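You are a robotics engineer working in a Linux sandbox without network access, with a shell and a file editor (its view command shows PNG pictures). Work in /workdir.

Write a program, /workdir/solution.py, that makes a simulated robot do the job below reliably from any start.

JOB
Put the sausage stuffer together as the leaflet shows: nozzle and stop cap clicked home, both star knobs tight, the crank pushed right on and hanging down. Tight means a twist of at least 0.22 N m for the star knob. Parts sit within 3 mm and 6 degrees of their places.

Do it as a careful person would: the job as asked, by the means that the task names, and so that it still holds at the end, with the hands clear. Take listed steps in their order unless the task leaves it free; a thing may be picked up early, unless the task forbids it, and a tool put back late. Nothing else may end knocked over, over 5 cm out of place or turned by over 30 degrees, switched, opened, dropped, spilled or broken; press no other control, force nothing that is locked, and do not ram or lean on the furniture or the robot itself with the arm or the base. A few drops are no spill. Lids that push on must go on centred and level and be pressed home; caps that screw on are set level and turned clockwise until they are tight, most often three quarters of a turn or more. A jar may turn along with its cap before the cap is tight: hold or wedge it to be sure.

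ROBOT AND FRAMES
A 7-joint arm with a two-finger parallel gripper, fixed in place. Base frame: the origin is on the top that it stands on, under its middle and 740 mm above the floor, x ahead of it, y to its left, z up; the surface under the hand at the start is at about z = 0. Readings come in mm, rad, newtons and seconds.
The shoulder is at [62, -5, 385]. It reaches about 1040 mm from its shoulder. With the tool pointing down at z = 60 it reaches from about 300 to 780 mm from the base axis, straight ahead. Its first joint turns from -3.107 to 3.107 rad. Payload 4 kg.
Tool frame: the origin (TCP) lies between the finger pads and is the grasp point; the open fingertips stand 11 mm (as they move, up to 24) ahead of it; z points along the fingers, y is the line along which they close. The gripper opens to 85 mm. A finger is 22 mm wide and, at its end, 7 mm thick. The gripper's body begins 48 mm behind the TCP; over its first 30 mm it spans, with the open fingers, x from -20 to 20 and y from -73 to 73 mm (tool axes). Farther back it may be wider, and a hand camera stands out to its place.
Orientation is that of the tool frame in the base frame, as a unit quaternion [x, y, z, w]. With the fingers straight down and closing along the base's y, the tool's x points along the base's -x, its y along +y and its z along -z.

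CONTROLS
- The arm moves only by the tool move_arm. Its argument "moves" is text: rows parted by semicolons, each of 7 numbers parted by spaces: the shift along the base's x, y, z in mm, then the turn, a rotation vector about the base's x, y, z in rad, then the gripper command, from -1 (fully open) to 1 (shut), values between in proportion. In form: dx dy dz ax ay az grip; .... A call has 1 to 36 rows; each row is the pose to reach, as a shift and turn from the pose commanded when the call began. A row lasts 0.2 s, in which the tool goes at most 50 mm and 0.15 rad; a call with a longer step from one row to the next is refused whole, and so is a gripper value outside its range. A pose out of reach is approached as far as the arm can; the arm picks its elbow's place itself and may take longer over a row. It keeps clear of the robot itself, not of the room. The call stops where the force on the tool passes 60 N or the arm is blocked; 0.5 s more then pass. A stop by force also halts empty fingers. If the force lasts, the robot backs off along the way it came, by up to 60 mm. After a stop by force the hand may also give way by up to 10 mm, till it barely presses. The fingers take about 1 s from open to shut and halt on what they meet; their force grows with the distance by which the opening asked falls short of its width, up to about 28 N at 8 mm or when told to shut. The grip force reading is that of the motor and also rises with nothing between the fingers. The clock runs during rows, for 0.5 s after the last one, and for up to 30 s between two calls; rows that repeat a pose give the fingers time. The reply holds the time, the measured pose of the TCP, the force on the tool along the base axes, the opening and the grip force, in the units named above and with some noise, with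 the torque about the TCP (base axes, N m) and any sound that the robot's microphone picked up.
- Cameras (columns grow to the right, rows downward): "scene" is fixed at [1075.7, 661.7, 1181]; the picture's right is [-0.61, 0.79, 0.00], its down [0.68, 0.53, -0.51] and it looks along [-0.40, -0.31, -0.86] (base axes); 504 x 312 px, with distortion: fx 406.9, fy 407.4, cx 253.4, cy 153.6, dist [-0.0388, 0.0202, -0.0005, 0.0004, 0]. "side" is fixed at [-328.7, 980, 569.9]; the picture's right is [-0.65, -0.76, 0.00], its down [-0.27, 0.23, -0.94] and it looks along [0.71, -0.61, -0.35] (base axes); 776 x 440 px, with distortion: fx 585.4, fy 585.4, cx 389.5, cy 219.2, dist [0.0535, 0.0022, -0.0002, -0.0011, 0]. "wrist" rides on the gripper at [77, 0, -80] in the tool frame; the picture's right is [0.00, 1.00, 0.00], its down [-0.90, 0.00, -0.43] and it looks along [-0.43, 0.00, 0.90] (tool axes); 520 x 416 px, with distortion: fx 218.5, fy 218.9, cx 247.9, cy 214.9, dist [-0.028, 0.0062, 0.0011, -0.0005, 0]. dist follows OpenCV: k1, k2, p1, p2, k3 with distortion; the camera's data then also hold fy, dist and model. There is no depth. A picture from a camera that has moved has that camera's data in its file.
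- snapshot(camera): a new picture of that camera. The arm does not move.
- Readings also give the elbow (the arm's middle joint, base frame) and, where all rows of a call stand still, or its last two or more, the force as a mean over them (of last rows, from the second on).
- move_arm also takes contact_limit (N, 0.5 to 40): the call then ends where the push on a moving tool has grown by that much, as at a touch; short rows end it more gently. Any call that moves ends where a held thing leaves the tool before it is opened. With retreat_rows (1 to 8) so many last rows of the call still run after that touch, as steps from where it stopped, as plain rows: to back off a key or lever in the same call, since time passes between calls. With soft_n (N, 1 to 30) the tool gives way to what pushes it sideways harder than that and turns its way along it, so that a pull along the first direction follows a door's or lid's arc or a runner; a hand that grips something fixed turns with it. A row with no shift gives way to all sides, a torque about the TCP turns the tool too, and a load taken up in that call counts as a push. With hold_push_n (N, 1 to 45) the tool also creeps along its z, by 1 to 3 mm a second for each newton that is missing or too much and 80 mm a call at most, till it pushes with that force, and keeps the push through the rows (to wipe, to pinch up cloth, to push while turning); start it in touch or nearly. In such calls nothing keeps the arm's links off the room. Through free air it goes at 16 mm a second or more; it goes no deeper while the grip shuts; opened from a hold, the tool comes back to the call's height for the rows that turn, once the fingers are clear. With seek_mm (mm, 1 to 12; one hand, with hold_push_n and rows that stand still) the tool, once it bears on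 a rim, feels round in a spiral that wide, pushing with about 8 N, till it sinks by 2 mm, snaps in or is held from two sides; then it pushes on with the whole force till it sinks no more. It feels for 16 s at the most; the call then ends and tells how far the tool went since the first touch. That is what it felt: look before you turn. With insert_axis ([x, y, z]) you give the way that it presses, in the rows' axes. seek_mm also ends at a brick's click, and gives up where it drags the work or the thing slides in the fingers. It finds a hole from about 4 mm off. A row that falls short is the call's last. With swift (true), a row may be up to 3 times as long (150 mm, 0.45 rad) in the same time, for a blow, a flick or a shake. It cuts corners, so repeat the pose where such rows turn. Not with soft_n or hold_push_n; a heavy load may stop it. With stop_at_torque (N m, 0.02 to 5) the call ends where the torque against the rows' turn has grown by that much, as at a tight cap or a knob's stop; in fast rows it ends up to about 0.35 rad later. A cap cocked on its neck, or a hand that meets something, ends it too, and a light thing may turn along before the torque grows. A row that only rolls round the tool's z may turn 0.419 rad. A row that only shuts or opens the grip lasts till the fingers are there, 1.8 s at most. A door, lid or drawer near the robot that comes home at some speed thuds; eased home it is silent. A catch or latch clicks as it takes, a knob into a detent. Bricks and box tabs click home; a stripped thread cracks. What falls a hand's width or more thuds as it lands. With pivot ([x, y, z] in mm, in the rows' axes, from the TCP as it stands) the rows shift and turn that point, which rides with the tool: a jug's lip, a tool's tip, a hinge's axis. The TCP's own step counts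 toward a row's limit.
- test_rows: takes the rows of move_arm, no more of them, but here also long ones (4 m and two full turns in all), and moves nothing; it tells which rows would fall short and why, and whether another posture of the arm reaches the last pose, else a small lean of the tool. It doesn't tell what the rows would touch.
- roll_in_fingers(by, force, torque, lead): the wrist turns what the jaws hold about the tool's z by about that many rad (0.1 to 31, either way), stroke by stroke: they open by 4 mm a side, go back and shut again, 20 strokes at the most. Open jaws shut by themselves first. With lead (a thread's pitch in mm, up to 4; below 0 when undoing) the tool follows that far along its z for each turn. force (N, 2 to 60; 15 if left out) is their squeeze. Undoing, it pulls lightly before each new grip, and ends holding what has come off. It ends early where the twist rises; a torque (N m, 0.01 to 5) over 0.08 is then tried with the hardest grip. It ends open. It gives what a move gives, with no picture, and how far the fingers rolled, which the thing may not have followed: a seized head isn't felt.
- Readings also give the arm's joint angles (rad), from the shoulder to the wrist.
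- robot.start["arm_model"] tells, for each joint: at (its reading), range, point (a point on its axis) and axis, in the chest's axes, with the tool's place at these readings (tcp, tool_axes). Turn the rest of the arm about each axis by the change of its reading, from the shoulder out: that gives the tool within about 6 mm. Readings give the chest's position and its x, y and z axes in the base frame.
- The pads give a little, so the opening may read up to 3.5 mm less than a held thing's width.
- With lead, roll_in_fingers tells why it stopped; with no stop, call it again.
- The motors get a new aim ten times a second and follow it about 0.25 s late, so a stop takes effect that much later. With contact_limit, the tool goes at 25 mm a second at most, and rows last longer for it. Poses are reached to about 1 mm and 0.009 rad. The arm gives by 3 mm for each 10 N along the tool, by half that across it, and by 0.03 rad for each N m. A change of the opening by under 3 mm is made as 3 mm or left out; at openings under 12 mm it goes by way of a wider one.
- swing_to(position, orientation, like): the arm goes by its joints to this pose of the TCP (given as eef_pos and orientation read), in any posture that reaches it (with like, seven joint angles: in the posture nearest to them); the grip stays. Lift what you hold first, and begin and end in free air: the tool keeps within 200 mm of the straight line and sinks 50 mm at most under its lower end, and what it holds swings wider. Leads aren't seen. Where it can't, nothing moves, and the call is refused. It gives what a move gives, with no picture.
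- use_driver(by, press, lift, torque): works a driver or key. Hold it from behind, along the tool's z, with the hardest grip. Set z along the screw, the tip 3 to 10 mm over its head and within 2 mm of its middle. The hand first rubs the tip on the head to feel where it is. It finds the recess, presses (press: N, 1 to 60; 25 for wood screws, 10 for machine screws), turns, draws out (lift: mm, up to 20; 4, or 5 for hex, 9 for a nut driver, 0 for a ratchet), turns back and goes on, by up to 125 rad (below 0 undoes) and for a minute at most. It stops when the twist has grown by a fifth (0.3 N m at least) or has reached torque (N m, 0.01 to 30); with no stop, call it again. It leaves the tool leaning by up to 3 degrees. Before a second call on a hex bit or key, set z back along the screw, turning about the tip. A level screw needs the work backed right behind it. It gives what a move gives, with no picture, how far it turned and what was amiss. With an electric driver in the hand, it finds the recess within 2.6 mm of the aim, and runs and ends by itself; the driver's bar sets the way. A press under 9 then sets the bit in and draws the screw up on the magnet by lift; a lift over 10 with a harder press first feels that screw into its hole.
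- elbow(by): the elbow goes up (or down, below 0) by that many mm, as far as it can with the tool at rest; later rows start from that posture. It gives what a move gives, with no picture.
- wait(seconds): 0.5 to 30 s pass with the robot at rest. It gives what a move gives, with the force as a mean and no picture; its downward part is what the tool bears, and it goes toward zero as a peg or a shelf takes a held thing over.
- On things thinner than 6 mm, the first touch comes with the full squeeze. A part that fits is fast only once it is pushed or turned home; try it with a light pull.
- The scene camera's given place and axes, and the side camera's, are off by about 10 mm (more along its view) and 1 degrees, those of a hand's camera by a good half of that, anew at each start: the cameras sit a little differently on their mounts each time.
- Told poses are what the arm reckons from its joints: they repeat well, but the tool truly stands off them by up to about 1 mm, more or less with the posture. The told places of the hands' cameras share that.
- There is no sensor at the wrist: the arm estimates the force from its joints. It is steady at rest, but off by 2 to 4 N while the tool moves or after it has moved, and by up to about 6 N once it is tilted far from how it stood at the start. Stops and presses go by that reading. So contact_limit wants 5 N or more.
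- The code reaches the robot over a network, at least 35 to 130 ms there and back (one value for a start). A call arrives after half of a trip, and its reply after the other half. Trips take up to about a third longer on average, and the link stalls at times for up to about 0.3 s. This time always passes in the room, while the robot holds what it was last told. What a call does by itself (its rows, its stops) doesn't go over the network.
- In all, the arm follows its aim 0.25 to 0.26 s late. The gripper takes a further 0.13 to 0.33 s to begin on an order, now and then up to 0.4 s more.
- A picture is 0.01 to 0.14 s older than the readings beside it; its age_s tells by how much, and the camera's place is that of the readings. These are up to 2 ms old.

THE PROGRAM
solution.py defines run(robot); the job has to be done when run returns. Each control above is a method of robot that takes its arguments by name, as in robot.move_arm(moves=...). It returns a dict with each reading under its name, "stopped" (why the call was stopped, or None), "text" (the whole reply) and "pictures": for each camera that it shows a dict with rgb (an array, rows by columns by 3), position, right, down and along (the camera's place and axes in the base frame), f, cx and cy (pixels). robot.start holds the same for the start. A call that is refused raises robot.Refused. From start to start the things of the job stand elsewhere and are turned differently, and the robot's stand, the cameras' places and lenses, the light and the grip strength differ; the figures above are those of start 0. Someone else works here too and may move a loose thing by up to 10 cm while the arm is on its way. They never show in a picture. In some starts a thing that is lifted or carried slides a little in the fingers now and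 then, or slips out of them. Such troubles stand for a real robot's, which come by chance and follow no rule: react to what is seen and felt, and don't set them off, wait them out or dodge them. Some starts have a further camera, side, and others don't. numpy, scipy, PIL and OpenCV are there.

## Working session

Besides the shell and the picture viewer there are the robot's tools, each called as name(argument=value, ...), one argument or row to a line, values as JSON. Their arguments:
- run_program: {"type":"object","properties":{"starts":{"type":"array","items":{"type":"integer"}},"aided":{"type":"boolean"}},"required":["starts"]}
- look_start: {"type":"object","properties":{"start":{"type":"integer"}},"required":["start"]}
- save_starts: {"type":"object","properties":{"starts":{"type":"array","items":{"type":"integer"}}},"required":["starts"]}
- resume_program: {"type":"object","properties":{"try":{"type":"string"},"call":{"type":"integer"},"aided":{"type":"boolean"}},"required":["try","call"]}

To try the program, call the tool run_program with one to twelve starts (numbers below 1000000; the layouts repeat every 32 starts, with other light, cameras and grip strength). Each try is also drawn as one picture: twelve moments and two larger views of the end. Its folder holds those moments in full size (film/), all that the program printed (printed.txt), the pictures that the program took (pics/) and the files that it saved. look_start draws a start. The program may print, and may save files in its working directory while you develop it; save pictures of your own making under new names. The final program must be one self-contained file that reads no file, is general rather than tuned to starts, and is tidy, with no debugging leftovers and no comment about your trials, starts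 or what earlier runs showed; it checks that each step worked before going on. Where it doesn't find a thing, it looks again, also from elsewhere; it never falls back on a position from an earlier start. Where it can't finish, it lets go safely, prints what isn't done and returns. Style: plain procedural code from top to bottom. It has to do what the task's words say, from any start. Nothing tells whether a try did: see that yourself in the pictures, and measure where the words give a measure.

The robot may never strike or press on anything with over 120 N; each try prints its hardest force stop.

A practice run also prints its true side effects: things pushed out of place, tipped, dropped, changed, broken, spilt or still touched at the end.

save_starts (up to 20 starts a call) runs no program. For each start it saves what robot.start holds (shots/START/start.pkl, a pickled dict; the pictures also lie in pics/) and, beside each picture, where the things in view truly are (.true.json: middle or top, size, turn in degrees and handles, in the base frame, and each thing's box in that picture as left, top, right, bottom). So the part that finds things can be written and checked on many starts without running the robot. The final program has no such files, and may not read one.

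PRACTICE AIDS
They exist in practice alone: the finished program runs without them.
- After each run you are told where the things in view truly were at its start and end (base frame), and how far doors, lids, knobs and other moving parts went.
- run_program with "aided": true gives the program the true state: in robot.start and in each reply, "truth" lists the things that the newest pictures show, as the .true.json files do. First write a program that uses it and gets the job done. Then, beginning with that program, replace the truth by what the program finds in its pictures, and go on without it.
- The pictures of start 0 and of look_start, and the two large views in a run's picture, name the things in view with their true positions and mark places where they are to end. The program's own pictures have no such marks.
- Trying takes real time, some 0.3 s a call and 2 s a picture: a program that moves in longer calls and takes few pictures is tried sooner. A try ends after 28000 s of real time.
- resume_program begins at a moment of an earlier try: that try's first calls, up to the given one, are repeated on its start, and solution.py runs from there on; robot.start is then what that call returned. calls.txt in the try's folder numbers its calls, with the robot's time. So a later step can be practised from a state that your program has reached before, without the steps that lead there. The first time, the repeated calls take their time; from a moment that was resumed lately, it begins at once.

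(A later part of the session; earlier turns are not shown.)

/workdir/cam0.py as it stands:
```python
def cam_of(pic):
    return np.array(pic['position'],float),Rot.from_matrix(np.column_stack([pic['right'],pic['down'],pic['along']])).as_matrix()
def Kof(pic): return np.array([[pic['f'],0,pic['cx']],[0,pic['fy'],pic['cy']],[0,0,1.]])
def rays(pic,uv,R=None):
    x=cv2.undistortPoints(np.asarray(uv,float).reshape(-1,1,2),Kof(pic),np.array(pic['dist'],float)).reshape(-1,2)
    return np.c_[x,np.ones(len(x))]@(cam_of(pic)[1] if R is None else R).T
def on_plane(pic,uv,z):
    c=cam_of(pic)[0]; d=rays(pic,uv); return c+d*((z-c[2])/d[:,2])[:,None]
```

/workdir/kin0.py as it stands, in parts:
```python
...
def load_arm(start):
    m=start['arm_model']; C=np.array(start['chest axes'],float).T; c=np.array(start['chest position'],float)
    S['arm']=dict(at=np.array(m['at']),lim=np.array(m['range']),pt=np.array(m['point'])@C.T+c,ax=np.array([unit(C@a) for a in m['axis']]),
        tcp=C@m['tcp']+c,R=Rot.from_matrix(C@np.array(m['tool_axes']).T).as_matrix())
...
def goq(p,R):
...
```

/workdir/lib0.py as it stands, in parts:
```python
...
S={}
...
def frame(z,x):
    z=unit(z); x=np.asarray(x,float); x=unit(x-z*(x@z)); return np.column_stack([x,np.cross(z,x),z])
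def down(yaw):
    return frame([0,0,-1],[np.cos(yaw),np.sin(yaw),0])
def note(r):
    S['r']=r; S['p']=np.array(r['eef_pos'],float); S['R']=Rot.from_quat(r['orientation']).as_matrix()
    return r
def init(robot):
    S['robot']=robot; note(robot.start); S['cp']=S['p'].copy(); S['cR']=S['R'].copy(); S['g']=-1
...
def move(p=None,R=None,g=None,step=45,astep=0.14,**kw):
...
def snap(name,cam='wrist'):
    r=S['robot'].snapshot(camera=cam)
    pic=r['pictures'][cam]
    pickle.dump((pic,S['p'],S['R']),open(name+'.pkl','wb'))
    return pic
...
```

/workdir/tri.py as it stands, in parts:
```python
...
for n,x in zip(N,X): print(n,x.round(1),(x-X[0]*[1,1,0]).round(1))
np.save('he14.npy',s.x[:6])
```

View /workdir/v/a.png

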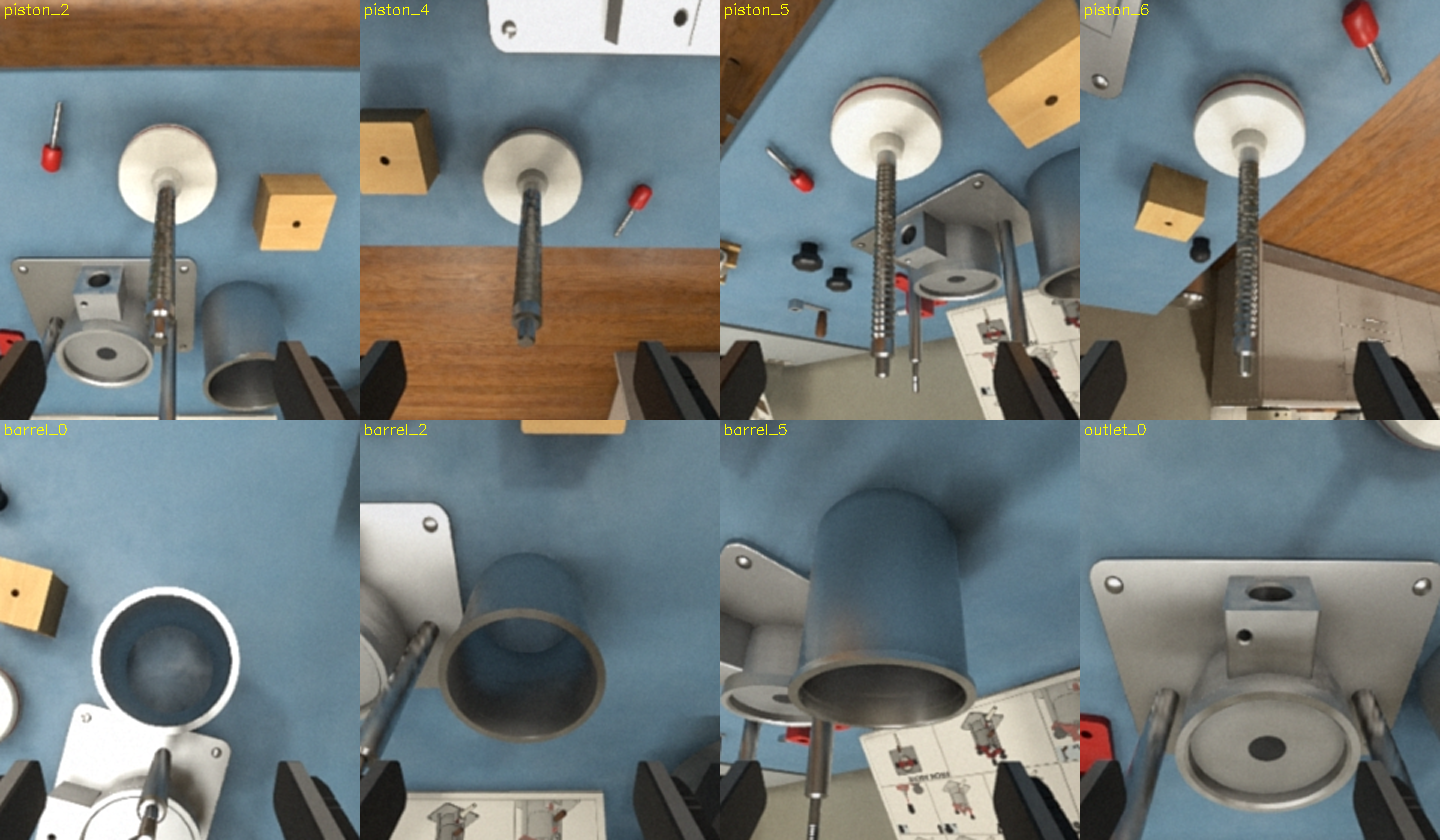

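```bash
mkdir -p /workdir/src; cd /workdir; cat > src/a_geom.py <<'E'
import cv2
import numpy as np
from scipy import ndimage
from scipy.spatial.transform import Rotation

# ---------------------------------------------------------------------------
# Poses (4 x 4 matrices, mm and rad)
# ---------------------------------------------------------------------------

X, Y, Z = np.eye(3)
SAME = np.eye(4)
inv = np.linalg.inv
norm = np.linalg.norm


def unit(v):
    return v / np.maximum(norm(v, axis=-1, keepdims=True), 1e-9)


def pose(place, axes):
    T = np.eye(4)
    T[:3, :3], T[:3, 3] = axes, place
    return T


def shift(x, y, z):
    return pose([x, y, z], np.eye(3))


def turn(vector):
    return pose([0, 0, 0], Rotation.from_rotvec(vector).as_matrix())


def twist(six):
    """The pose made of a shift (first three numbers) and a rotation vector."""
    return pose(six[:3], Rotation.from_rotvec(six[3:]).as_matrix())


def standing(x, y, yaw):
    return shift(x, y, 0) @ turn(yaw * Z)


def apply(T, points):
    return points @ T[:3, :3].T + T[:3, 3]


def step_between(A, B):
    """Shift and turn from pose A to pose B, in base axes."""
    return np.r_[B[:3, 3] - A[:3, 3], Rotation.from_matrix(B[:3, :3] @ A[:3, :3].T).as_rotvec()]


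def angle_between(a, b):
    return np.arctan2(norm(np.cross(a, b)), a @ b)


# ---------------------------------------------------------------------------
# Shapes: stacks of rings, from which outlines are worked out for any view
# ---------------------------------------------------------------------------

def circle(radius, x=0, y=0, n=24):
    a = np.arange(n) * 2 * np.pi / n
    return np.c_[x + radius * np.cos(a), y + radius * np.sin(a)]


def rectangle(x0, x1, y0, y1, corner=0):
    if not corner:
        return np.array([[x1, y1], [x0, y1], [x0, y0], [x1, y0]], float)
    arcs = circle(corner, n=16)
    middles = rectangle(x0 + corner, x1 - corner, y0 + corner, y1 - corner)
    return np.array([middles[k] + arcs[(4 * k + j) % 16] for k in range(4) for j in range(5)])


def rings(outline, levels, place=SAME):
    """The outline scaled about its middle and raised, once for each (scale, z)."""
    middle = outline.mean(0)
    return apply(place, np.array([np.c_[middle + s * (outline - middle), np.full(len(outline), z)]
                                  for s, z in levels]))


def lathe(profile, place=SAME, n=24):
    return rings(circle(1, n=n), profile, place)


def prism(outline, z0, z1, place=SAME):
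    return rings(outline, [(0, z0), (1, z0), (1, z1), (0, z1)], place)


def patch(outline, z, place=SAME):
    return rings(outline, [(1, z), (0, z)], place)


def make_shape(*stacks):
    """Points along every edge with the normals on both sides, and the surface triangles."""
    edges, triangles = [], []
    for V in stacks:
        W = np.roll(V, -1, 1)
        normal = unit(np.cross(W[1:] - V[:-1], V[1:] - W[:-1]))
        padded = np.concatenate([normal[:1], normal, normal[-1:]])
        rim = np.zeros(V.shape[:2] + (1,))
        rim[[0, -1]] = 1
        edges.append(np.concatenate([V, W, padded[:-1], padded[1:], rim], 2).reshape(-1, 13))
        edges.append(np.concatenate([V[:-1], V[1:], normal, np.roll(normal, 1, 1), 0 * rim[1:]], 2).reshape(-1, 13))
        triangles.append(np.stack([V[:-1], W[:-1], W[1:]], 2).reshape(-1, 3, 3))
        triangles.append(np.stack([V[:-1], W[1:], V[1:]], 2).reshape(-1, 3, 3))
    E, triangles = np.concatenate(edges), np.concatenate(triangles)
    length = norm(E[:, 3:6] - E[:, :3], axis=1)
    bend = np.sum(E[:, 6:9] * E[:, 9:12], 1)
    count = np.ceil(length / 2.137).astype(int) * ((length > 0.01) & ((bend < 0.99999) | (E[:, 12] > 0)))
    index = np.repeat(np.arange(len(E)), count)
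    share = (np.arange(len(index)) - (np.cumsum(count) - count)[index] + 0.5) / count[index]
    span = (E[:, 3:6] - E[:, :3])[index]
    area = norm(np.cross(triangles[:, 1] - triangles[:, 0], triangles[:, 2] - triangles[:, 0]), axis=1)
    return {"points": E[index, :3] + span * share[:, None], "spans": span / count[index, None],
            "sides": E[index, 6:12].reshape(-1, 2, 3), "sharp": ((bend < 0.6) | (E[:, 12] > 0))[index],
            "triangles": triangles[area > 0.01]}
E
cat > vis0.py <<'E'
def project(view, P):
    """Pixels of points given in the camera's frame."""
    fx, fy, cx, cy, k1, k2, p1, p2, k3 = view["lens"]
    depth = np.maximum(P[..., 2], 1)
    x, y = np.clip(P[..., 0] / depth, -2.5, 2.5), np.clip(P[..., 1] / depth, -2.5, 2.5)
    r2 = x * x + y * y
    k = 1 + r2 * (k1 + r2 * (k2 + r2 * k3))
    return np.stack([cx + fx * (x * k + 2 * p1 * x * y + p2 * (r2 + 2 * x * x)),
                     cy + fy * (y * k + 2 * p2 * x * y + p1 * (r2 + 2 * y * y))], -1)


def hidden(P, triangles):
    """Which points lie behind any of the triangles (all in the camera's frame)."""
    a, b, c = triangles.transpose(1, 0, 2)
    normal = np.cross(b - a, c - a)
    front = np.sum(normal * a, 1) < 0
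    a, b, c, normal = a[front], b[front], c[front], normal[front]
    near = P - 1.5 * unit(P)
    inside = near @ normal.T < np.sum(normal * a, 1)
    for u, v in ((a, b), (b, c), (c, a)):
        inside &= P @ np.cross(u, v).T <= 0
    return inside.any(1)


def outline_points(shape, T, view, cover):
    """Indices of the shape's edge points that show in a view; T is its pose in the camera's frame."""
    sight = unit(inv(T)[:3, 3] - shape["points"])
    facing = np.einsum("nki,ni->nk", shape["sides"], sight)
    low, high = facing.min(1), facing.max(1)
    index = np.flatnonzero((low <= 0) & (high > 0) | shape["sharp"] & (low > 0.12))
    P = apply(T, shape["points"][index])
    uv = project(view, P)
    h, w = view["image"].shape[:2]
    keep = (P[:, 2] > 20) & (uv.min(1) > 4) & (uv[:, 0] < w - 5) & (uv[:, 1] < h - 5)
    index, P, uv = index[keep], P[keep], uv[keep].round().astype(int)
    keep = ~view["hand"][uv[:, 1], uv[:, 0]]
    index, P = index[keep], P[keep]
    return index[~hidden(P, np.concatenate([apply(T, shape["triangles"]), cover]))]


def find_edges(shape, T, view, index, reach):
    """For each outline point: its normal in the picture, and the strongest edges across it."""
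    P = apply(T, shape["points"][index])
    uv = project(view, P)
    along = project(view, P + shape["spans"][index] @ T[:3, :3].T) - uv
    length, along = norm(along, axis=1), unit(along)
    across = along[:, ::-1] * [1, -1]
    offsets = np.arange(-reach - 1.5, reach + 1.6, 0.5)
    grid = uv[:, None] + offsets[:, None] * across[:, None]
    profile = sum(cv2.remap(view["image"], (grid + k * along[:, None]).astype(np.float32), None,
                            cv2.INTER_CUBIC, borderMode=cv2.BORDER_REPLICATE) for k in (-1, 0, 1)) / 3
    slope = norm(profile[:, 3:] - profile[:, :-3], axis=2) / 1.5
    left, mid, right = slope[:, :-2], slope[:, 1:-1], slope[:, 2:]
    strength = np.where((mid > left) & (mid >= right) & (mid > np.maximum(5, 0.15 * slope.max(1, keepdims=True))), mid, 0)
    where = offsets[1:-4] + 0.75 + 0.25 * (left - right) / np.minimum(left - 2 * mid + right, -1e-6)
    best = np.argsort(-strength, 1)[:, :4]
    return {"across": across, "length": np.minimum(length, 3),
            "at": np.take_along_axis(where, best, 1) + np.sum(uv * across, 1)[:, None],
            "strength": np.take_along_axis(strength, best, 1)}


def weigh(found, position, spread):
    """Distance of each outline point from the edge that suits it best, and the weight that it gets."""
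    gap = position[:, None] - found["at"]
    weight = found["strength"] / (found["strength"] + 20) / (1 + (gap / spread) ** 2) ** 2
    best = weight.argmax(1)[:, None]
    return np.take_along_axis(gap, best, 1)[:, 0], np.take_along_axis(weight, best, 1)[:, 0] * found["length"]
E
cat > shapefit.py <<'E'
import pickle,glob,sys,json,os
exec(open('src/a_geom.py').read()+open('vis0.py').read())
HAND=np.zeros((416,520),np.uint8)
cv2.fillPoly(HAND,[np.array([[0,330],[60,300],[110,285],[140,248],[166,248],[175,300],[150,416],[0,416]]),np.array([[520,330],[440,300],[365,285],[335,248],[308,248],[305,300],[340,416],[520,416]])],1)
HAND[370:]=1
def load(f):
    pic=pickle.load(open(f,'rb'))[0]
    return dict(image=pic['rgb'].astype(np.float32),lens=[pic['f'],pic['fy'],pic['cx'],pic['cy'],*pic['dist']],hand=HAND>0,name=f.split('/')[-1][:-4],
      told=pose(pic['position'],Rotation.from_matrix(np.column_stack([pic['right'],pic['down'],pic['along']])).as_matrix()))
OUT=turn(np.pi/2*X)   # z -> -y ; y -> z
def base(p):
    return make_shape(prism(rectangle(-p['px'],p['px'],-p['py0'],p['py1'],p['pc']),0,p['pt']),
      lathe([(p['sr'],p['pt']),(p['sr'],p['sz0']),(p['sr2'],p['sz0']),(p['sr2'],p['sz']),(p['si'],p['sz']),(p['si2'],p['sf']),(0,p['sf'])],n=48),
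      patch(circle(p['hr']),p['sf']+.01),
      rings(rectangle(-p['bx'],p['bx'],-p['by'],-40),[(1,p['pt']),(1,p['bz']),(0,p['bz'])]),
      patch(circle(p['phr'],p['phx'],-p['phy']),p['bz']+.01),
      patch(circle(p['or'],0,p['oz']),p['by']+.01,OUT),
      *[lathe([(p['pr'],p['pt']),(p['pr'],p['pz']),(p['tr'],p['pz']),(p['tr'],p['tz']),(0,p['tz'])],shift(s*p['pox'],0,0)) for s in (1,-1)])
def bridge(p):
    return make_shape(prism(rectangle(-p['l'],p['l'],-p['w'],p['w'],p['c']),0,p['t']),
      rings(rectangle(-p['bx'],p['bx'],-p['by'],p['by'],p['bc']),[(1,p['t']),(1,p['h']),(0,p['h'])]),
      patch(circle(p['cr']),p['h']+.01),*[patch(circle(p['hr'],s*p['hx']),p['t']+.01) for s in (1,-1)],
      lathe([(p['sr'],p['by']),(p['sr'],p['sy']),(0,p['sy'])],shift(p['sx'],0,p['sz'])@OUT),
      rings(rectangle(-p['q'],p['q'],-p['q'],p['q']),[(1,p['sy']),(1,p['qy']),(0,p['qy'])],shift(p['sx'],0,p['sz'])@OUT))
def crank(p):
    return make_shape(prism(rectangle(-p['w'],p['w'],-p['w'],p['w'],p['c']),0,p['h']),patch(rectangle(-p['q'],p['q'],-p['q'],p['q']),p['h']+.01),
      prism(rectangle(-p['aw'],p['aw'],-p['al'],-p['w']+1),p['a0'],p['a1']),
      lathe([(p['r0'],p['a1']),(p['r1'],p['z1']),(p['r2'],p['z2']),(p['r3'],p['z3']),(0,p['z3'])],shift(0,-p['hy'],0)))
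def nozzle(p):
    return make_shape(lathe([(0,-p['l0']),(p['r0'],-p['l0']),(p['r1'],-p['l1']),(p['r1'],-p['g0']),(p['rg'],-p['g0']),(p['rg'],-p['g1']),(p['r1'],-p['g1']),(p['r1'],0),(p['rf'],0),(p['rf'],p['f']),(p['c0'],p['f']),(p['c1'],p['z1']),(p['c2'],p['z2']),(0,p['z2'])],shift(0,0,p['z'])@turn(p['pitch']*X/50)@OUT))
def knob(p):
    star=circle(1,n=24)*np.tile([p['r'],p['rm'],p['ri'],p['rm']],6)[:,None]
    return make_shape(lathe([(p['n'],0),(p['n'],p['z0'])]),rings(star,[(0,p['z0']),(1,p['z0']),(1,p['z1']),(0,p['z1'])]))
def cap(p):
    return make_shape(lathe([(p['n'],0),(p['n'],p['z0']),(p['r1'],p['z1']),(p['r2'],p['z2']),(p['r3'],p['z3']),(0,p['z3'])]))
def pin(p):
    return make_shape(lathe([(0,-p['l']),(p['r0'],-p['l']),(p['r'],-p['l']+2),(p['r'],0),(p['h0'],0),(p['h1'],p['z1']),(p['h1'],p['z2']),(p['h3'],p['z3']),(0,p['z3'])],shift(0,0,p['z'])@turn(p['pitch']*X/50)@OUT))
def piston(p):
    return make_shape(lathe([(p['r0'],0),(p['r'],p['z0']),(p['r'],p['z1']),(p['b'],p['z1']),(p['b'],p['z2']),(p['rr'],p['z2']),(p['rr'],p['z3']),(p['s'],p['z3']),(p['s'],p['z4']),(0,p['z4'])],n=40))
def barrel(p):
    return make_shape(lathe([(p['r'],0),(p['r'],p['z0']),(p['l'],p['z0']),(p['l'],p['h']),(p['i'],p['h']),(p['i2'],0)],n=48))
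def block(p):
    return make_shape(prism(rectangle(-p['w'],p['w'],-p['w'],p['w']),0,p['h']),patch(circle(p['r']),p['h']+.01))
rad=np.radians
M={'base':(base,dict(px=95,py0=90,py1=58,pc=8,pt=4,sr=46,sz0=46,sr2=49,sz=57,si=44,si2=44,sf=50.5,hr=10,bx=20,by=85,bz=46,phr=3,phx=12,phy=72,oz=26,pr=8,pz=139,tr=4,tz=175,pox=68,**{'or':12.5}),(420.9,-220.5,0),['base','outlet']),
'bridge':(bridge,dict(l=80,w=16,c=4,t=8,bx=22,by=16,bc=5,h=44,cr=7.5,hr=5,hx=68,sr=7.5,sy=52,sx=12,sz=26,q=5,qy=70),(563.9,-119.4,rad(79.8)),['bridge']),
'crank':(crank,dict(w=11,c=4,h=18,q=5.3,aw=8,al=76,a0=0,a1=6,r0=7,r1=10,z1=30,r2=10,z2=50,r3=6,z3=58,hy=68),(772.1,-237.3,rad(173)),['crank']),
'nozzle':(nozzle,dict(l0=26,r0=10,r1=11.5,l1=24,g0=17,g1=9,rg=9.5,rf=18,f=5,c0=12,c1=10,z1=25,c2=8,z2=95,z=26,pitch=0),(674-34.5*.988,-413-34.5*.156,rad(99)),['nozzle']),
'knob':(knob,dict(r=19,rm=17.3,ri=16.3,n=10,z0=18,z1=30),(559,-336,rad(-38)),['knob']),
'cap':(cap,dict(n=10,z0=11,r1=13,z1=17,r2=12,z2=23,r3=7,z3=28),(165,-431,0),['cap']),
'pin':(pin,dict(l=34,r0=1,r=2,h0=6,h1=7.5,z1=3,z2=15,h3=5.5,z3=19,z=7.5,pitch=0),(438+7.5*.358,-427+7.5*.934,rad(159)),['pin']),
'piston':(piston,dict(r0=37,r=39.3,z0=3,z1=16,b=11,z2=28,rr=6,z3=168,s=4,z4=178),(352,-396,0),['piston']),
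'barrel':(barrel,dict(r=43,z0=96,l=46,h=100,i=40,i2=40),(275,-235,0),['barrel']),
'block':(block,dict(w=25,h=40,r=3),(250,-370,0),['block'])}
def draw(view,sh,T,cover=np.zeros((0,3,3)),size=330,pad=8):
    idx=outline_points(sh,T,view,cover); uv=project(view,apply(T,sh['points'][idx]))
    lo,hi=uv.min(0)-pad,uv.max(0)+pad; s=size/(hi-lo).max(); o=(lo+hi)/2-size/2/s
    im=cv2.warpAffine(view['image'][:,:,::-1],np.array([[s,0,-o[0]*s],[0,s,-o[1]*s]]),(size,size),flags=cv2.INTER_CUBIC).clip(0,255).astype(np.uint8)
    for u in (uv-o)*s: cv2.circle(im,(int(u[0]*16),int(u[1]*16)),10,(0,255,0),-1,cv2.LINE_AA,4)
    return im
def tile(ims,cols):
    ims=list(ims)
    while len(ims)%cols: ims.append(ims[0]*0)
    return np.vstack([np.hstack(ims[i:i+cols]) for i in range(0,len(ims),cols)])
if __name__=='__main__':
    V=[load(f) for f in sorted(glob.glob('runs/005_start14/*.pkl'))]
    he=np.load('he14.npy'); names=list(M)
    par={n:dict(M[n][1]) for n in names}; ps={n:np.array(M[n][2],float) for n in names}
    off={}; k=6
    for n in names: off[n]=k; k+=3+len(par[n])
    vo=k; k+=6*len(V)
    x0=np.zeros(k); x0[:6]=he; sig=np.full(k,3.); sig[3:6]=.02
    for n in names: x0[off[n]:off[n]+3+len(par[n])]=np.r_[ps[n],list(par[n].values())]; sig[off[n]+2]=.1; sig[off[n]+3:off[n]+3+len(par[n])]=1.5
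    sig[vo:]=np.tile([.3,.3,.3,.001,.001,.001],len(V))
    x=x0.copy()
    def shp(n,x): return M[n][0](dict(zip(par[n],x[off[n]+3:off[n]+3+len(par[n])])))
    def TT(n,vi,x): return inv(V[vi]['told']@twist(x[:6])@twist(x[vo+6*vi:vo+6*vi+6]))@standing(*x[off[n]:off[n]+3])
    for reach,spread in ((6,3),(5,2),(4,1.5),(3,1),(3,.8),(2,.6),(2,.5),(2,.5),(2,.5)):
        A=[]
        SH={n:shp(n,x) for n in names}
        for n in names:
            sh=SH[n]; dS=[]
            for j in range(len(par[n])):
                y=x.copy(); y[off[n]+3+j]+=1e-5; s2=shp(n,y)['points']; dS.append(s2 if len(s2)==len(sh['points']) else sh['points'])
            for vi,v in enumerate(V):
                T=TT(n,vi,x)
                if not (v['name'].split('_')[0] in M[n][3] or (norm(T[:3,3])<260 and T[2,3]>.75*norm(T[:3,3]))): continue
                cover=np.concatenate([apply(TT(m,vi,x),SH[m]['triangles']) for m in names if m!=n and TT(m,vi,x)[2,3]>0 and norm(TT(m,vi,x)[:3,3])<norm(T[:3,3])+60]+[np.zeros((0,3,3))])
                idx=outline_points(sh,T,v,cover)
                if len(idx)<10: continue
                f=find_edges(sh,T,v,idx,reach)
                pos=lambda T,P: np.sum(project(v,apply(T,P[idx]))*f['across'],1)
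                p0=pos(T,sh['points']); cols=list(range(6))+list(range(off[n],off[n]+3))+list(range(vo+6*vi,vo+6*vi+6)); J=[]
                for c in cols:
                    y=x.copy(); y[c]+=1e-5; J.append((pos(TT(n,vi,y),sh['points'])-p0)/1e-5)
                for j,P in enumerate(dS): cols.append(off[n]+3+j); J.append((pos(T,P)-p0)/1e-5)
                A.append((np.array(cols),np.array(J).T,p0,f))
        d=np.zeros(k)
        for it in range(5):
            H=np.diag(1/sig**2); g=-(x-x0)/sig**2; tot=0
            for cols,J,p0,f in A:
                gap,w=weigh(f,p0+J@d[cols],spread); w=w*.3; tot+=w.sum()
                H[np.ix_(cols,cols)]+=J.T@(J*w[:,None]); g[cols]+=-J.T@(w*(gap-J@d[cols]))
            d=np.linalg.solve(H,g)
        x=x+d; print(reach,spread,round(tot),x[:6].round(4),flush=True)
    print('view sd',x[vo:].reshape(-1,6).std(0).round(4))
    res={}
    for n in names:
        res[n]=(x[off[n]:off[n]+3].tolist(),{a:round(float(b),1) for a,b in zip(par[n],x[off[n]+3:])})
        print(n,x[off[n]:off[n]+2].round(1),round(np.degrees(x[off[n]+2]),1),res[n][1])
        ims=[draw(v,shp(n,x),TT(n,vi,x),size=400) for vi,v in enumerate(V) if v['name'].split('_')[0] in M[n][3]]
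        pickle.dump(ims,open('v/fit_%s.pkl'%n,'wb'))
    pickle.dump((x[:6],res),open('fit14.pkl','wb'))
E
time python3 shapefit.py; python3 - <<'E'
import sys; sys.argv=['x']; __name__='m'
exec(open('/workdir/shapefit.py').read())
L=lambda n,ks:[pickle.load(open('v/fit_%s.pkl'%n,'rb'))[k] for k in ks]
cv2.imwrite('v/a.png',tile(L('base',[2,5,7])+L('bridge',[1,2])+L('crank',[0,3])+L('nozzle',[0,3])+L('knob',[0,4])+L('cap',[7])+L('pin',[0])+L('piston',[5])+L('barrel',[5,2]),4))
E
```

```text
6 3 8748 [ 6.9681e+00  2.1979e+00 -9.6650e+00  7.5000e-03 -1.7000e-03 -4.0000e-04]
5 2 8711 [ 7.0271e+00  1.7513e+00 -8.0755e+00  7.0000e-03 -2.1000e-03 -9.0000e-04]
4 1.5 8571 [ 6.8438e+00  1.2169e+00 -6.8396e+00  5.3000e-03 -1.2000e-03 -2.1000e-03]
3 1 7955 [ 6.6150e+00  8.1870e-01 -5.7533e+00  3.9000e-03 -0.0000e+00 -3.1000e-03]
3 0.8 7804 [ 6.4814e+00  7.0340e-01 -5.2317e+00  3.0000e-03  6.0000e-04 -3.7000e-03]
2 0.6 7404 [ 6.5004e+00  6.6270e-01 -5.0984e+00  2.7000e-03  4.0000e-04 -3.9000e-03]
2 0.5 7045 [ 6.5195e+00  6.6960e-01 -5.0889e+00  2.7000e-03  3.0000e-04 -3.9000e-03]
2 0.5 7035 [ 6.5216e+00  6.7870e-01 -5.0831e+00  2.7000e-03  3.0000e-04 -3.9000e-03]
2 0.5 7041 [ 6.5248e+00  6.7730e-01 -5.0727e+00  2.7000e-03  3.0000e-04 -3.9000e-03]
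view sd [9.310e-02 1.147e-01 8.200e-02 3.000e-04 2.000e-04 1.000e-04]
base [ 421.2 -220.1] 0.1 {'px': 94.6, 'py0': 89.7, 'py1': 59.4, 'pc': 11.3, 'pt': 5.2, 'sr': 46.0, 'sz0': 47.5, 'sr2': 47.3, 'sz': 53.0, 'si': 43.1, 'si2': 43.5, 'sf': 52.1, 'hr': 10.6, 'bx': 19.8, 'by': 81.9, 'bz': 47.3, 'phr': 2.9, 'phx': 11.8, 'phy': 70.0, 'oz': 26.5, 'pr': 7.8, 'pz': 137.7, 'tr': 3.7, 'tz': 173.2, 'pox': 66.2, 'or': 12.0}
bridge [ 565.1 -119.7] 80.0 {'l': 80.1, 'w': 16.1, 'c': 6.0, 't': 7.5, 'bx': 20.1, 'by': 16.0, 'bc': 5.4, 'h': 43.7, 'cr': 7.4, 'hr': 4.4, 'hx': 66.1, 'sr': 8.5, 'sy': 49.2, 'sx': 11.9, 'sz': 27.5, 'q': 4.7, 'qy': 69.5}
crank [ 771.9 -235.2] 172.7 {'w': 11.2, 'c': 4.5, 'h': 17.9, 'q': 5.1, 'aw': 8.4, 'al': 75.1, 'a0': 3.1, 'a1': 5.7, 'r0': 7.8, 'r1': 10.9, 'z1': 29.8, 'r2': 11.0, 'z2': 51.5, 'r3': 7.0, 'z3': 58.1, 'hy': 65.2}
nozzle [ 641.5 -418.5] 99.0 {'l0': 26.1, 'r0': 9.1, 'r1': 10.3, 'l1': 24.3, 'g0': 17.9, 'g1': 8.4, 'rg': 8.5, 'rf': 18.1, 'f': 4.2, 'c0': 13.6, 'c1': 10.6, 'z1': 25.2, 'c2': 8.6, 'z2': 95.1, 'z': 25.9, 'pitch': -0.1}
knob [ 560.3 -335.5] -38.1 {'r': 16.4, 'rm': 17.6, 'ri': 18.8, 'n': 10.9, 'z0': 18.1, 'z1': 28.0}
cap [ 166.4 -431.9] -0.9 {'n': 11.0, 'z0': 10.5, 'r1': 13.1, 'z1': 16.0, 'r2': 12.5, 'z2': 22.5, 'r3': 6.7, 'z3': 27.9}
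pin [ 442.  -420.3] 157.8 {'l': 33.9, 'r0': 0.6, 'r': 0.0, 'h0': 6.2, 'h1': 7.2, 'z1': 3.0, 'z2': 15.6, 'h3': 5.0, 'z3': 19.0, 'z': 7.5, 'pitch': 0.9}
piston [ 353.7 -396.3] 1.7 {'r0': 38.8, 'r': 38.4, 'z0': 3.0, 'z1': 19.8, 'b': 12.9, 'z2': 25.9, 'rr': 6.8, 'z3': 166.6, 's': 3.9, 'z4': 175.1}
barrel [ 276.4 -235.5] 0.0 {'r': 43.0, 'z0': 99.8, 'l': 46.1, 'h': 99.8, 'i': 41.3, 'i2': 40.1}
block [ 251.1 -370.6] 0.1 {'w': 25.1, 'h': 39.9, 'r': 3.1}
real	0m16.948s
user	0m29.364s
sys	0m0.594s
```

View /workdir/v/a.png

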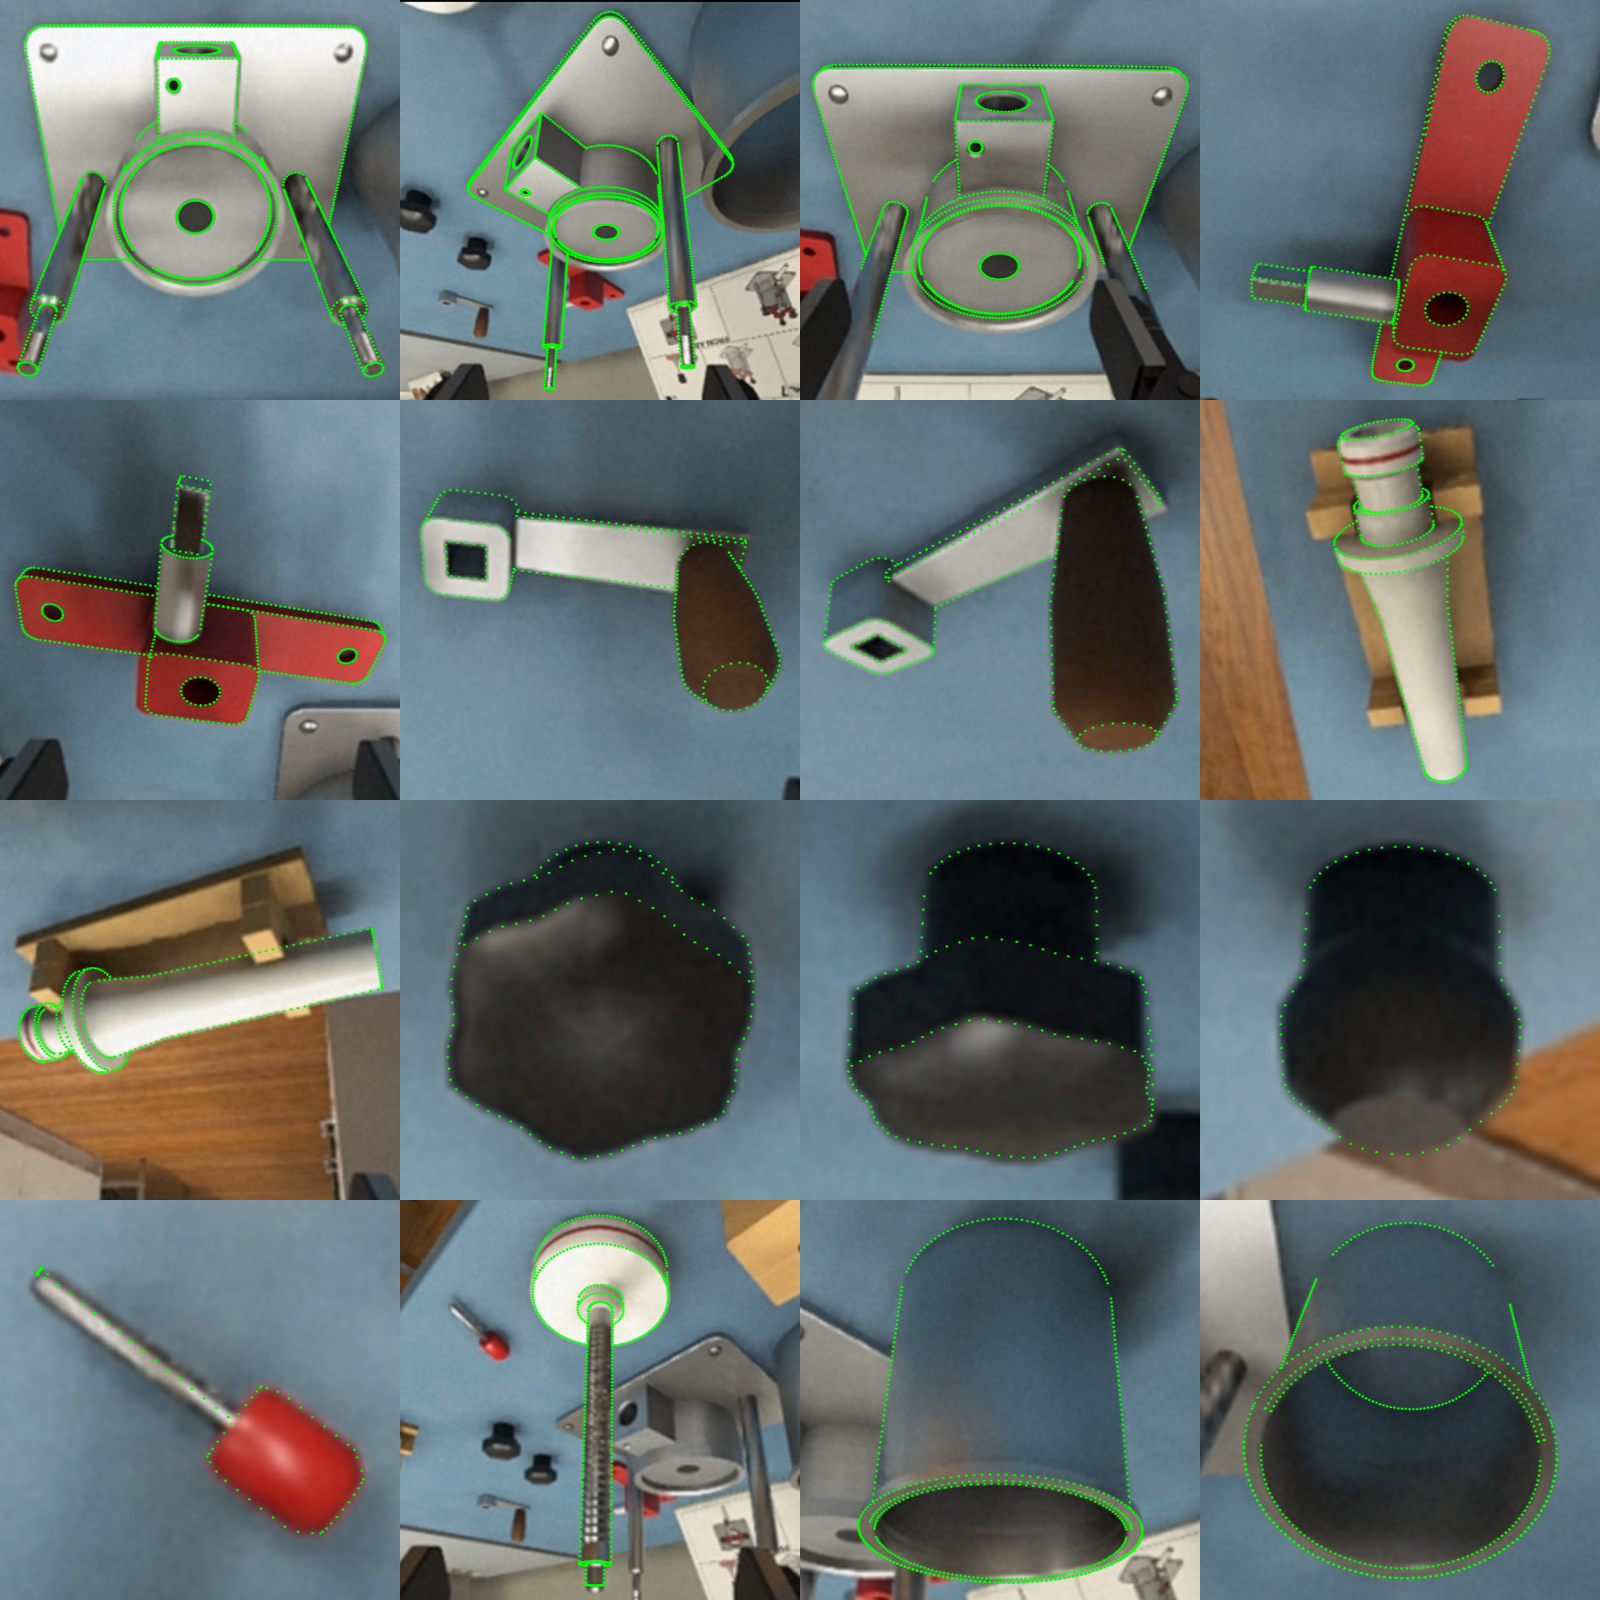

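```bash
cd /workdir; python3 - <<'E'
import re,pickle,numpy as np
s=open('shapefit.py').read()
s=s.replace("rectangle(-p['bx'],p['bx'],-p['by'],p['by'],p['bc'])","rectangle(-p['bx'],p['bx2'],-p['by'],p['by'],p['bc'])").replace("t=8,bx=22,","t=8,bx=20,bx2=24,")
s=s.replace("    off={}; k=6\n","""    he,old=pickle.load(open('fit14.pkl','rb'))
    for n in names: ps[n]=np.array(old[n][0]); par[n].update(old[n][1])
    par['base'].update(sr2=49,sz=60,sz0=52,si=45.5,si2=43.7); par['pin'].update(r=2.4,r0=1.2,pitch=0); ps['pin']=np.array([441.7,-420.4,rad(159)]); par['piston'].update(z4=178,z3=166,r=39,rr=6.5)
    par['crank'].update(a0=0); par['barrel'].update(z0=96,i=41,i2=40); par['bridge'].update(bx2=24)
    off={}; k=6\n""").replace("((6,3),(5,2),(4,1.5),(3,1),","((3,1),").replace("open('fit14.pkl','wb')","open('fit14b.pkl','wb')").replace("size=400","size=520")
open('shapefit.py','w').write(s)
E
python3 shapefit.py | tail -12; python3 - <<'E'
import sys; sys.argv=['x']; __name__='m'
exec(open('/workdir/shapefit.py').read())
L=lambda n,ks:[pickle.load(open('v/fit_%s.pkl'%n,'rb'))[k] for k in ks]
v=load('runs/005_start14/piston_5.pkl'); w=load('runs/005_start14/base_5.pkl')
Zm=lambda v,x,y,n: cv2.resize(v['image'][y:y+n,x:x+n,::-1],(520,520),interpolation=cv2.INTER_CUBIC).clip(0,255).astype(np.uint8)[::-1,::-1]
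cv2.imwrite('v/a.png',tile(L('base',[5,7])+L('pin',[1])+[Zm(v,205,235,65),Zm(w,270,200,65),Zm(load('runs/005_start14/bridge_1.pkl'),165,170,52)],3))
E
```

```text
2 0.5 7038 [ 6.4892e+00  6.7300e-01 -4.9646e+00  2.9000e-03  4.0000e-04 -4.0000e-03]
view sd [9.180e-02 1.122e-01 7.940e-02 3.000e-04 2.000e-04 1.000e-04]
base [ 421.2 -220.1] 0.1 {'px': 94.5, 'py0': 89.8, 'py1': 59.3, 'pc': 11.8, 'pt': 5.2, 'sr': 45.8, 'sz0': 52.2, 'sr2': 50.1, 'sz': 61.7, 'si': 45.6, 'si2': 43.6, 'sf': 51.9, 'hr': 10.6, 'bx': 19.7, 'by': 82.0, 'bz': 47.3, 'phr': 3.0, 'phx': 11.8, 'phy': 69.9, 'oz': 26.5, 'pr': 7.8, 'pz': 137.6, 'tr': 3.8, 'tz': 172.9, 'pox': 66.1, 'or': 11.9}
bridge [ 565.2 -119.7] 80.0 {'l': 80.1, 'w': 16.1, 'c': 6.2, 't': 7.6, 'bx': 20.0, 'bx2': 23.9, 'by': 16.0, 'bc': 5.4, 'h': 43.7, 'cr': 7.4, 'hr': 4.4, 'hx': 66.1, 'sr': 8.5, 'sy': 49.1, 'sx': 11.9, 'sz': 27.5, 'q': 4.6, 'qy': 69.4}
crank [ 771.9 -235.1] 172.8 {'w': 11.2, 'c': 4.6, 'h': 18.0, 'q': 5.1, 'aw': 8.6, 'al': 75.5, 'a0': 0.3, 'a1': 5.8, 'r0': 7.7, 'r1': 10.9, 'z1': 29.8, 'r2': 11.0, 'z2': 51.7, 'r3': 7.0, 'z3': 58.1, 'hy': 65.0}
nozzle [ 641.5 -418.4] 99.0 {'l0': 26.1, 'r0': 9.1, 'r1': 10.3, 'l1': 24.4, 'g0': 17.9, 'g1': 8.3, 'rg': 8.5, 'rf': 18.1, 'f': 4.2, 'c0': 13.7, 'c1': 10.6, 'z1': 25.3, 'c2': 8.6, 'z2': 95.1, 'z': 25.9, 'pitch': -0.1}
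knob [ 560.4 -335.5] -38.1 {'r': 16.3, 'rm': 17.6, 'ri': 18.8, 'n': 10.9, 'z0': 18.1, 'z1': 27.9}
cap [ 166.4 -431.9] -1.3 {'n': 11.0, 'z0': 10.4, 'r1': 13.1, 'z1': 15.8, 'r2': 12.5, 'z2': 22.4, 'r3': 6.7, 'z3': 27.9}
pin [ 442.  -420.2] 157.9 {'l': 33.9, 'r0': 1.1, 'r': 1.8, 'h0': 6.3, 'h1': 7.2, 'z1': 2.8, 'z2': 15.6, 'h3': 4.9, 'z3': 19.0, 'z': 7.4, 'pitch': 0.3}
piston [ 353.7 -396.3] 1.7 {'r0': 38.7, 'r': 38.4, 'z0': 3.0, 'z1': 19.8, 'b': 12.9, 'z2': 25.5, 'rr': 6.8, 'z3': 166.4, 's': 3.9, 'z4': 177.1}
barrel [ 276.4 -235.5] -0.8 {'r': 43.0, 'z0': 96.3, 'l': 46.1, 'h': 99.8, 'i': 41.3, 'i2': 40.0}
block [ 251.1 -370.6] 0.1 {'w': 25.1, 'h': 39.8, 'r': 3.1}
```

View /workdir/v/a.png

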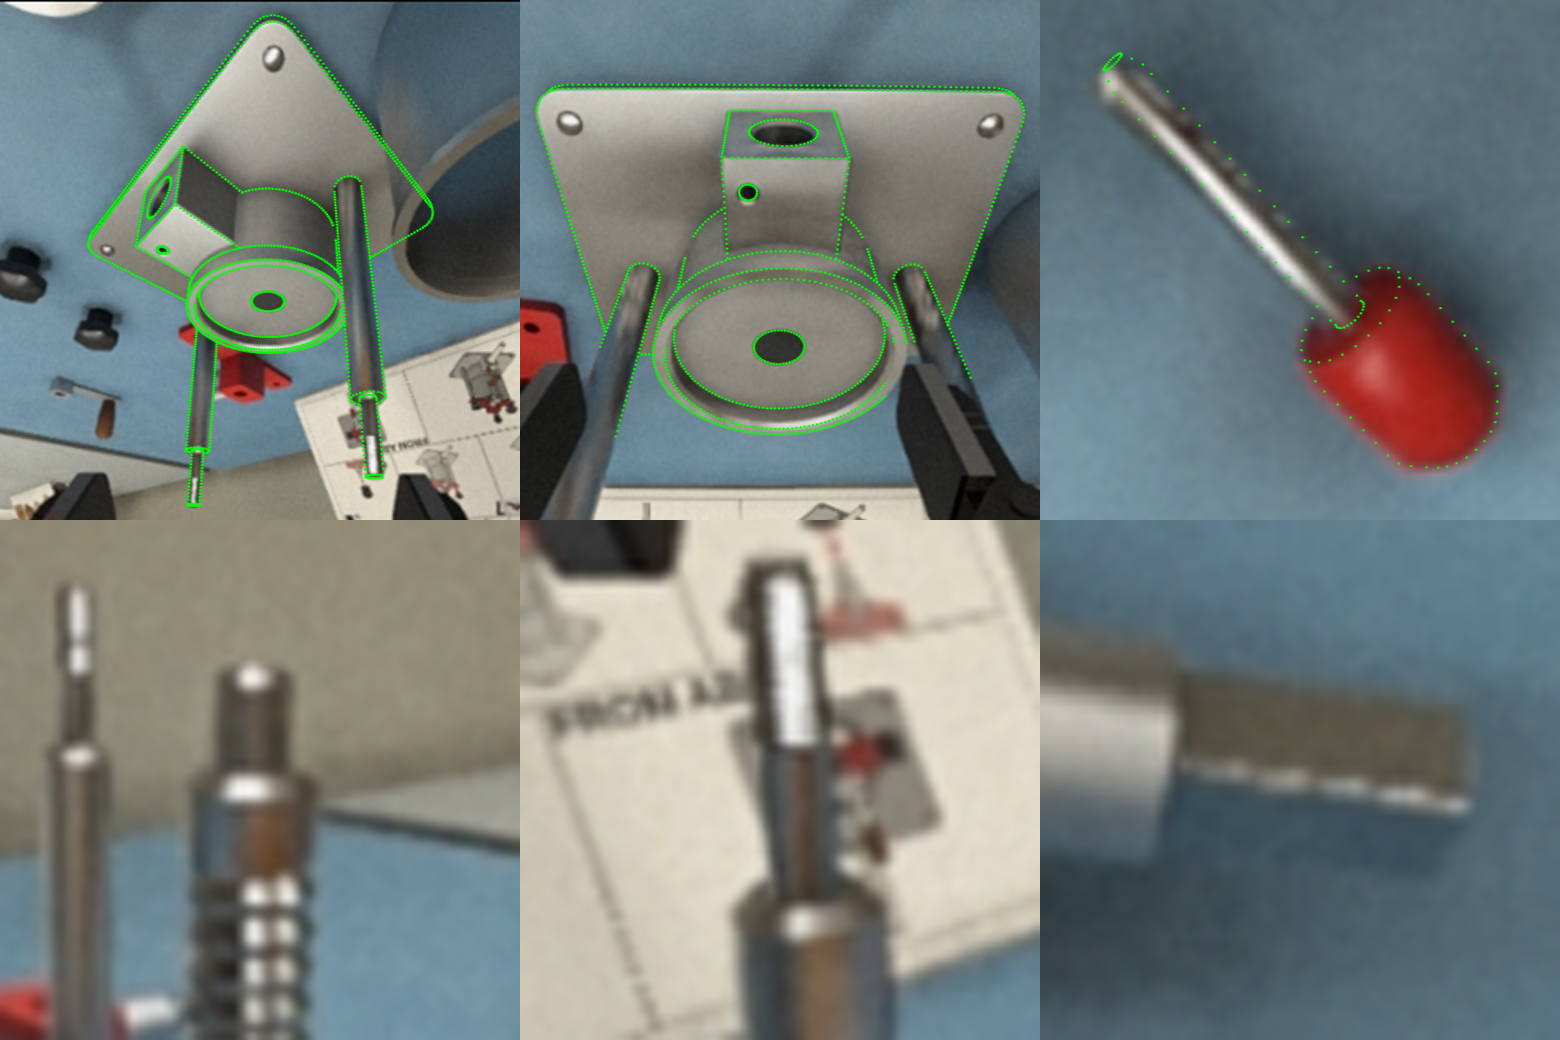

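```bash
cd /workdir
python3 - <<'E'
import pickle,numpy as np
for s in range(16):
    d=pickle.load(open(f'shots/{s}/start.pkl','rb')); p=d['pictures']['side']; print(s,p['position'],p['along'].round(2),p['f'])
E
```

```text
0 [-328.7  980.   569.9] [ 0.71 -0.61 -0.35] 585.4
1 [-358.8 -593.7  390.3] [ 0.91  0.34 -0.23] 585.4
2 [-246.  -583.8  566.9] [ 0.8   0.37 -0.47] 484.5
3 [-146.  -870.4  577.8] [ 0.68  0.56 -0.47] 498.2
4 [1370.5  474.8  403.1] [-0.89 -0.35 -0.28] 518.1
5 [1629.4  641.7  636.7] [-0.88 -0.29 -0.38] 585.4
6 [-320.4 -982.6  730.1] [ 0.64  0.6  -0.47] 585.4
7 [-534.7 -936.   715.3] [ 0.72  0.51 -0.47] 585.4
8 [ -93.2 -866.3  585.7] [ 0.7   0.58 -0.42] 585.4
9 [-399.6 -342.   400.6] [ 0.95  0.1  -0.29] 585.4
10 [-736.5 -491.3  765.4] [ 0.87  0.18 -0.45] 585.4
11 [1727.2 -232.1  641.5] [-0.92  0.1  -0.38] 585.4
12 [-246.7 -769.6  510.1] [ 0.76  0.5  -0.41] 497.7
13 [1353.  -609.4  560.3] [-0.81  0.4  -0.43] 541.6
14 [1573.8 -643.7  656.3] [-0.89  0.25 -0.39] 585.4
15 [-557.2 -989.6  495.4] [ 0.78  0.57 -0.27] 585.4
```

```bash
cd /workdir; cat > ex.py <<'E'
def run(robot):
    init(robot); load_arm(robot.start)
    sp=robot.start['pictures']['side']; c,Rc=cam_of(sp)
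    p=np.array([230,-420,330.])
    d=p-c; az=np.arctan2(d[1],d[0])
    for k,(yaw,g) in enumerate(((az,-1),(az,0),(az,1),(az-np.pi/2,1),(az-np.pi/2,-1))):
        goq(p,down(yaw)); r=move(g=g); r=move(); note(robot.wait(seconds=1)); print(g,S['r']['gripper_width'],S['r']['gripper_force']); snap('hand_%d'%k,'side')
    goq(np.array([560,-300,200.]),down(-.5))
    for g in (-1,-.5,0,.3,.6,.8,1):
        r=move(g=g); note(robot.wait(seconds=1)); print(g,r['gripper_width'],S['r']['gripper_width'],S['r']['gripper_force']); snap('fing_%d'%round(S['r']['gripper_width']))
    rng=np.random.default_rng(0)
    for k in range(4):
        tp=np.array([480,-250,300.])+rng.normal(0,25,3); tR=down(rng.normal(-.5,.4))
        move(tp,tR)
        for j in range(5):
            a=S['p'].copy(); note(robot.wait(seconds=.5))
            e=tp-S['p']; er=Rot.from_matrix(tR@S['R'].T).as_rotvec()
            print(k,j,(tp-a).round(1),e.round(1),(er*1000).round(0),S['r']['wrist_force'],S['r']['time_s'])
            if j<4: move(S['cp']+e,Rot.from_rotvec(er).as_matrix()@S['cR'])
    for j in range(12):
        r=move(S['cp']+[.3,0,0]); print(S['cp'].round(1),S['p'],r['wrist_force'])
    print(r['text'])
E
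cat lib0.py kin0.py cam0.py ex.py > solution.py
```

```text
(no output)
```

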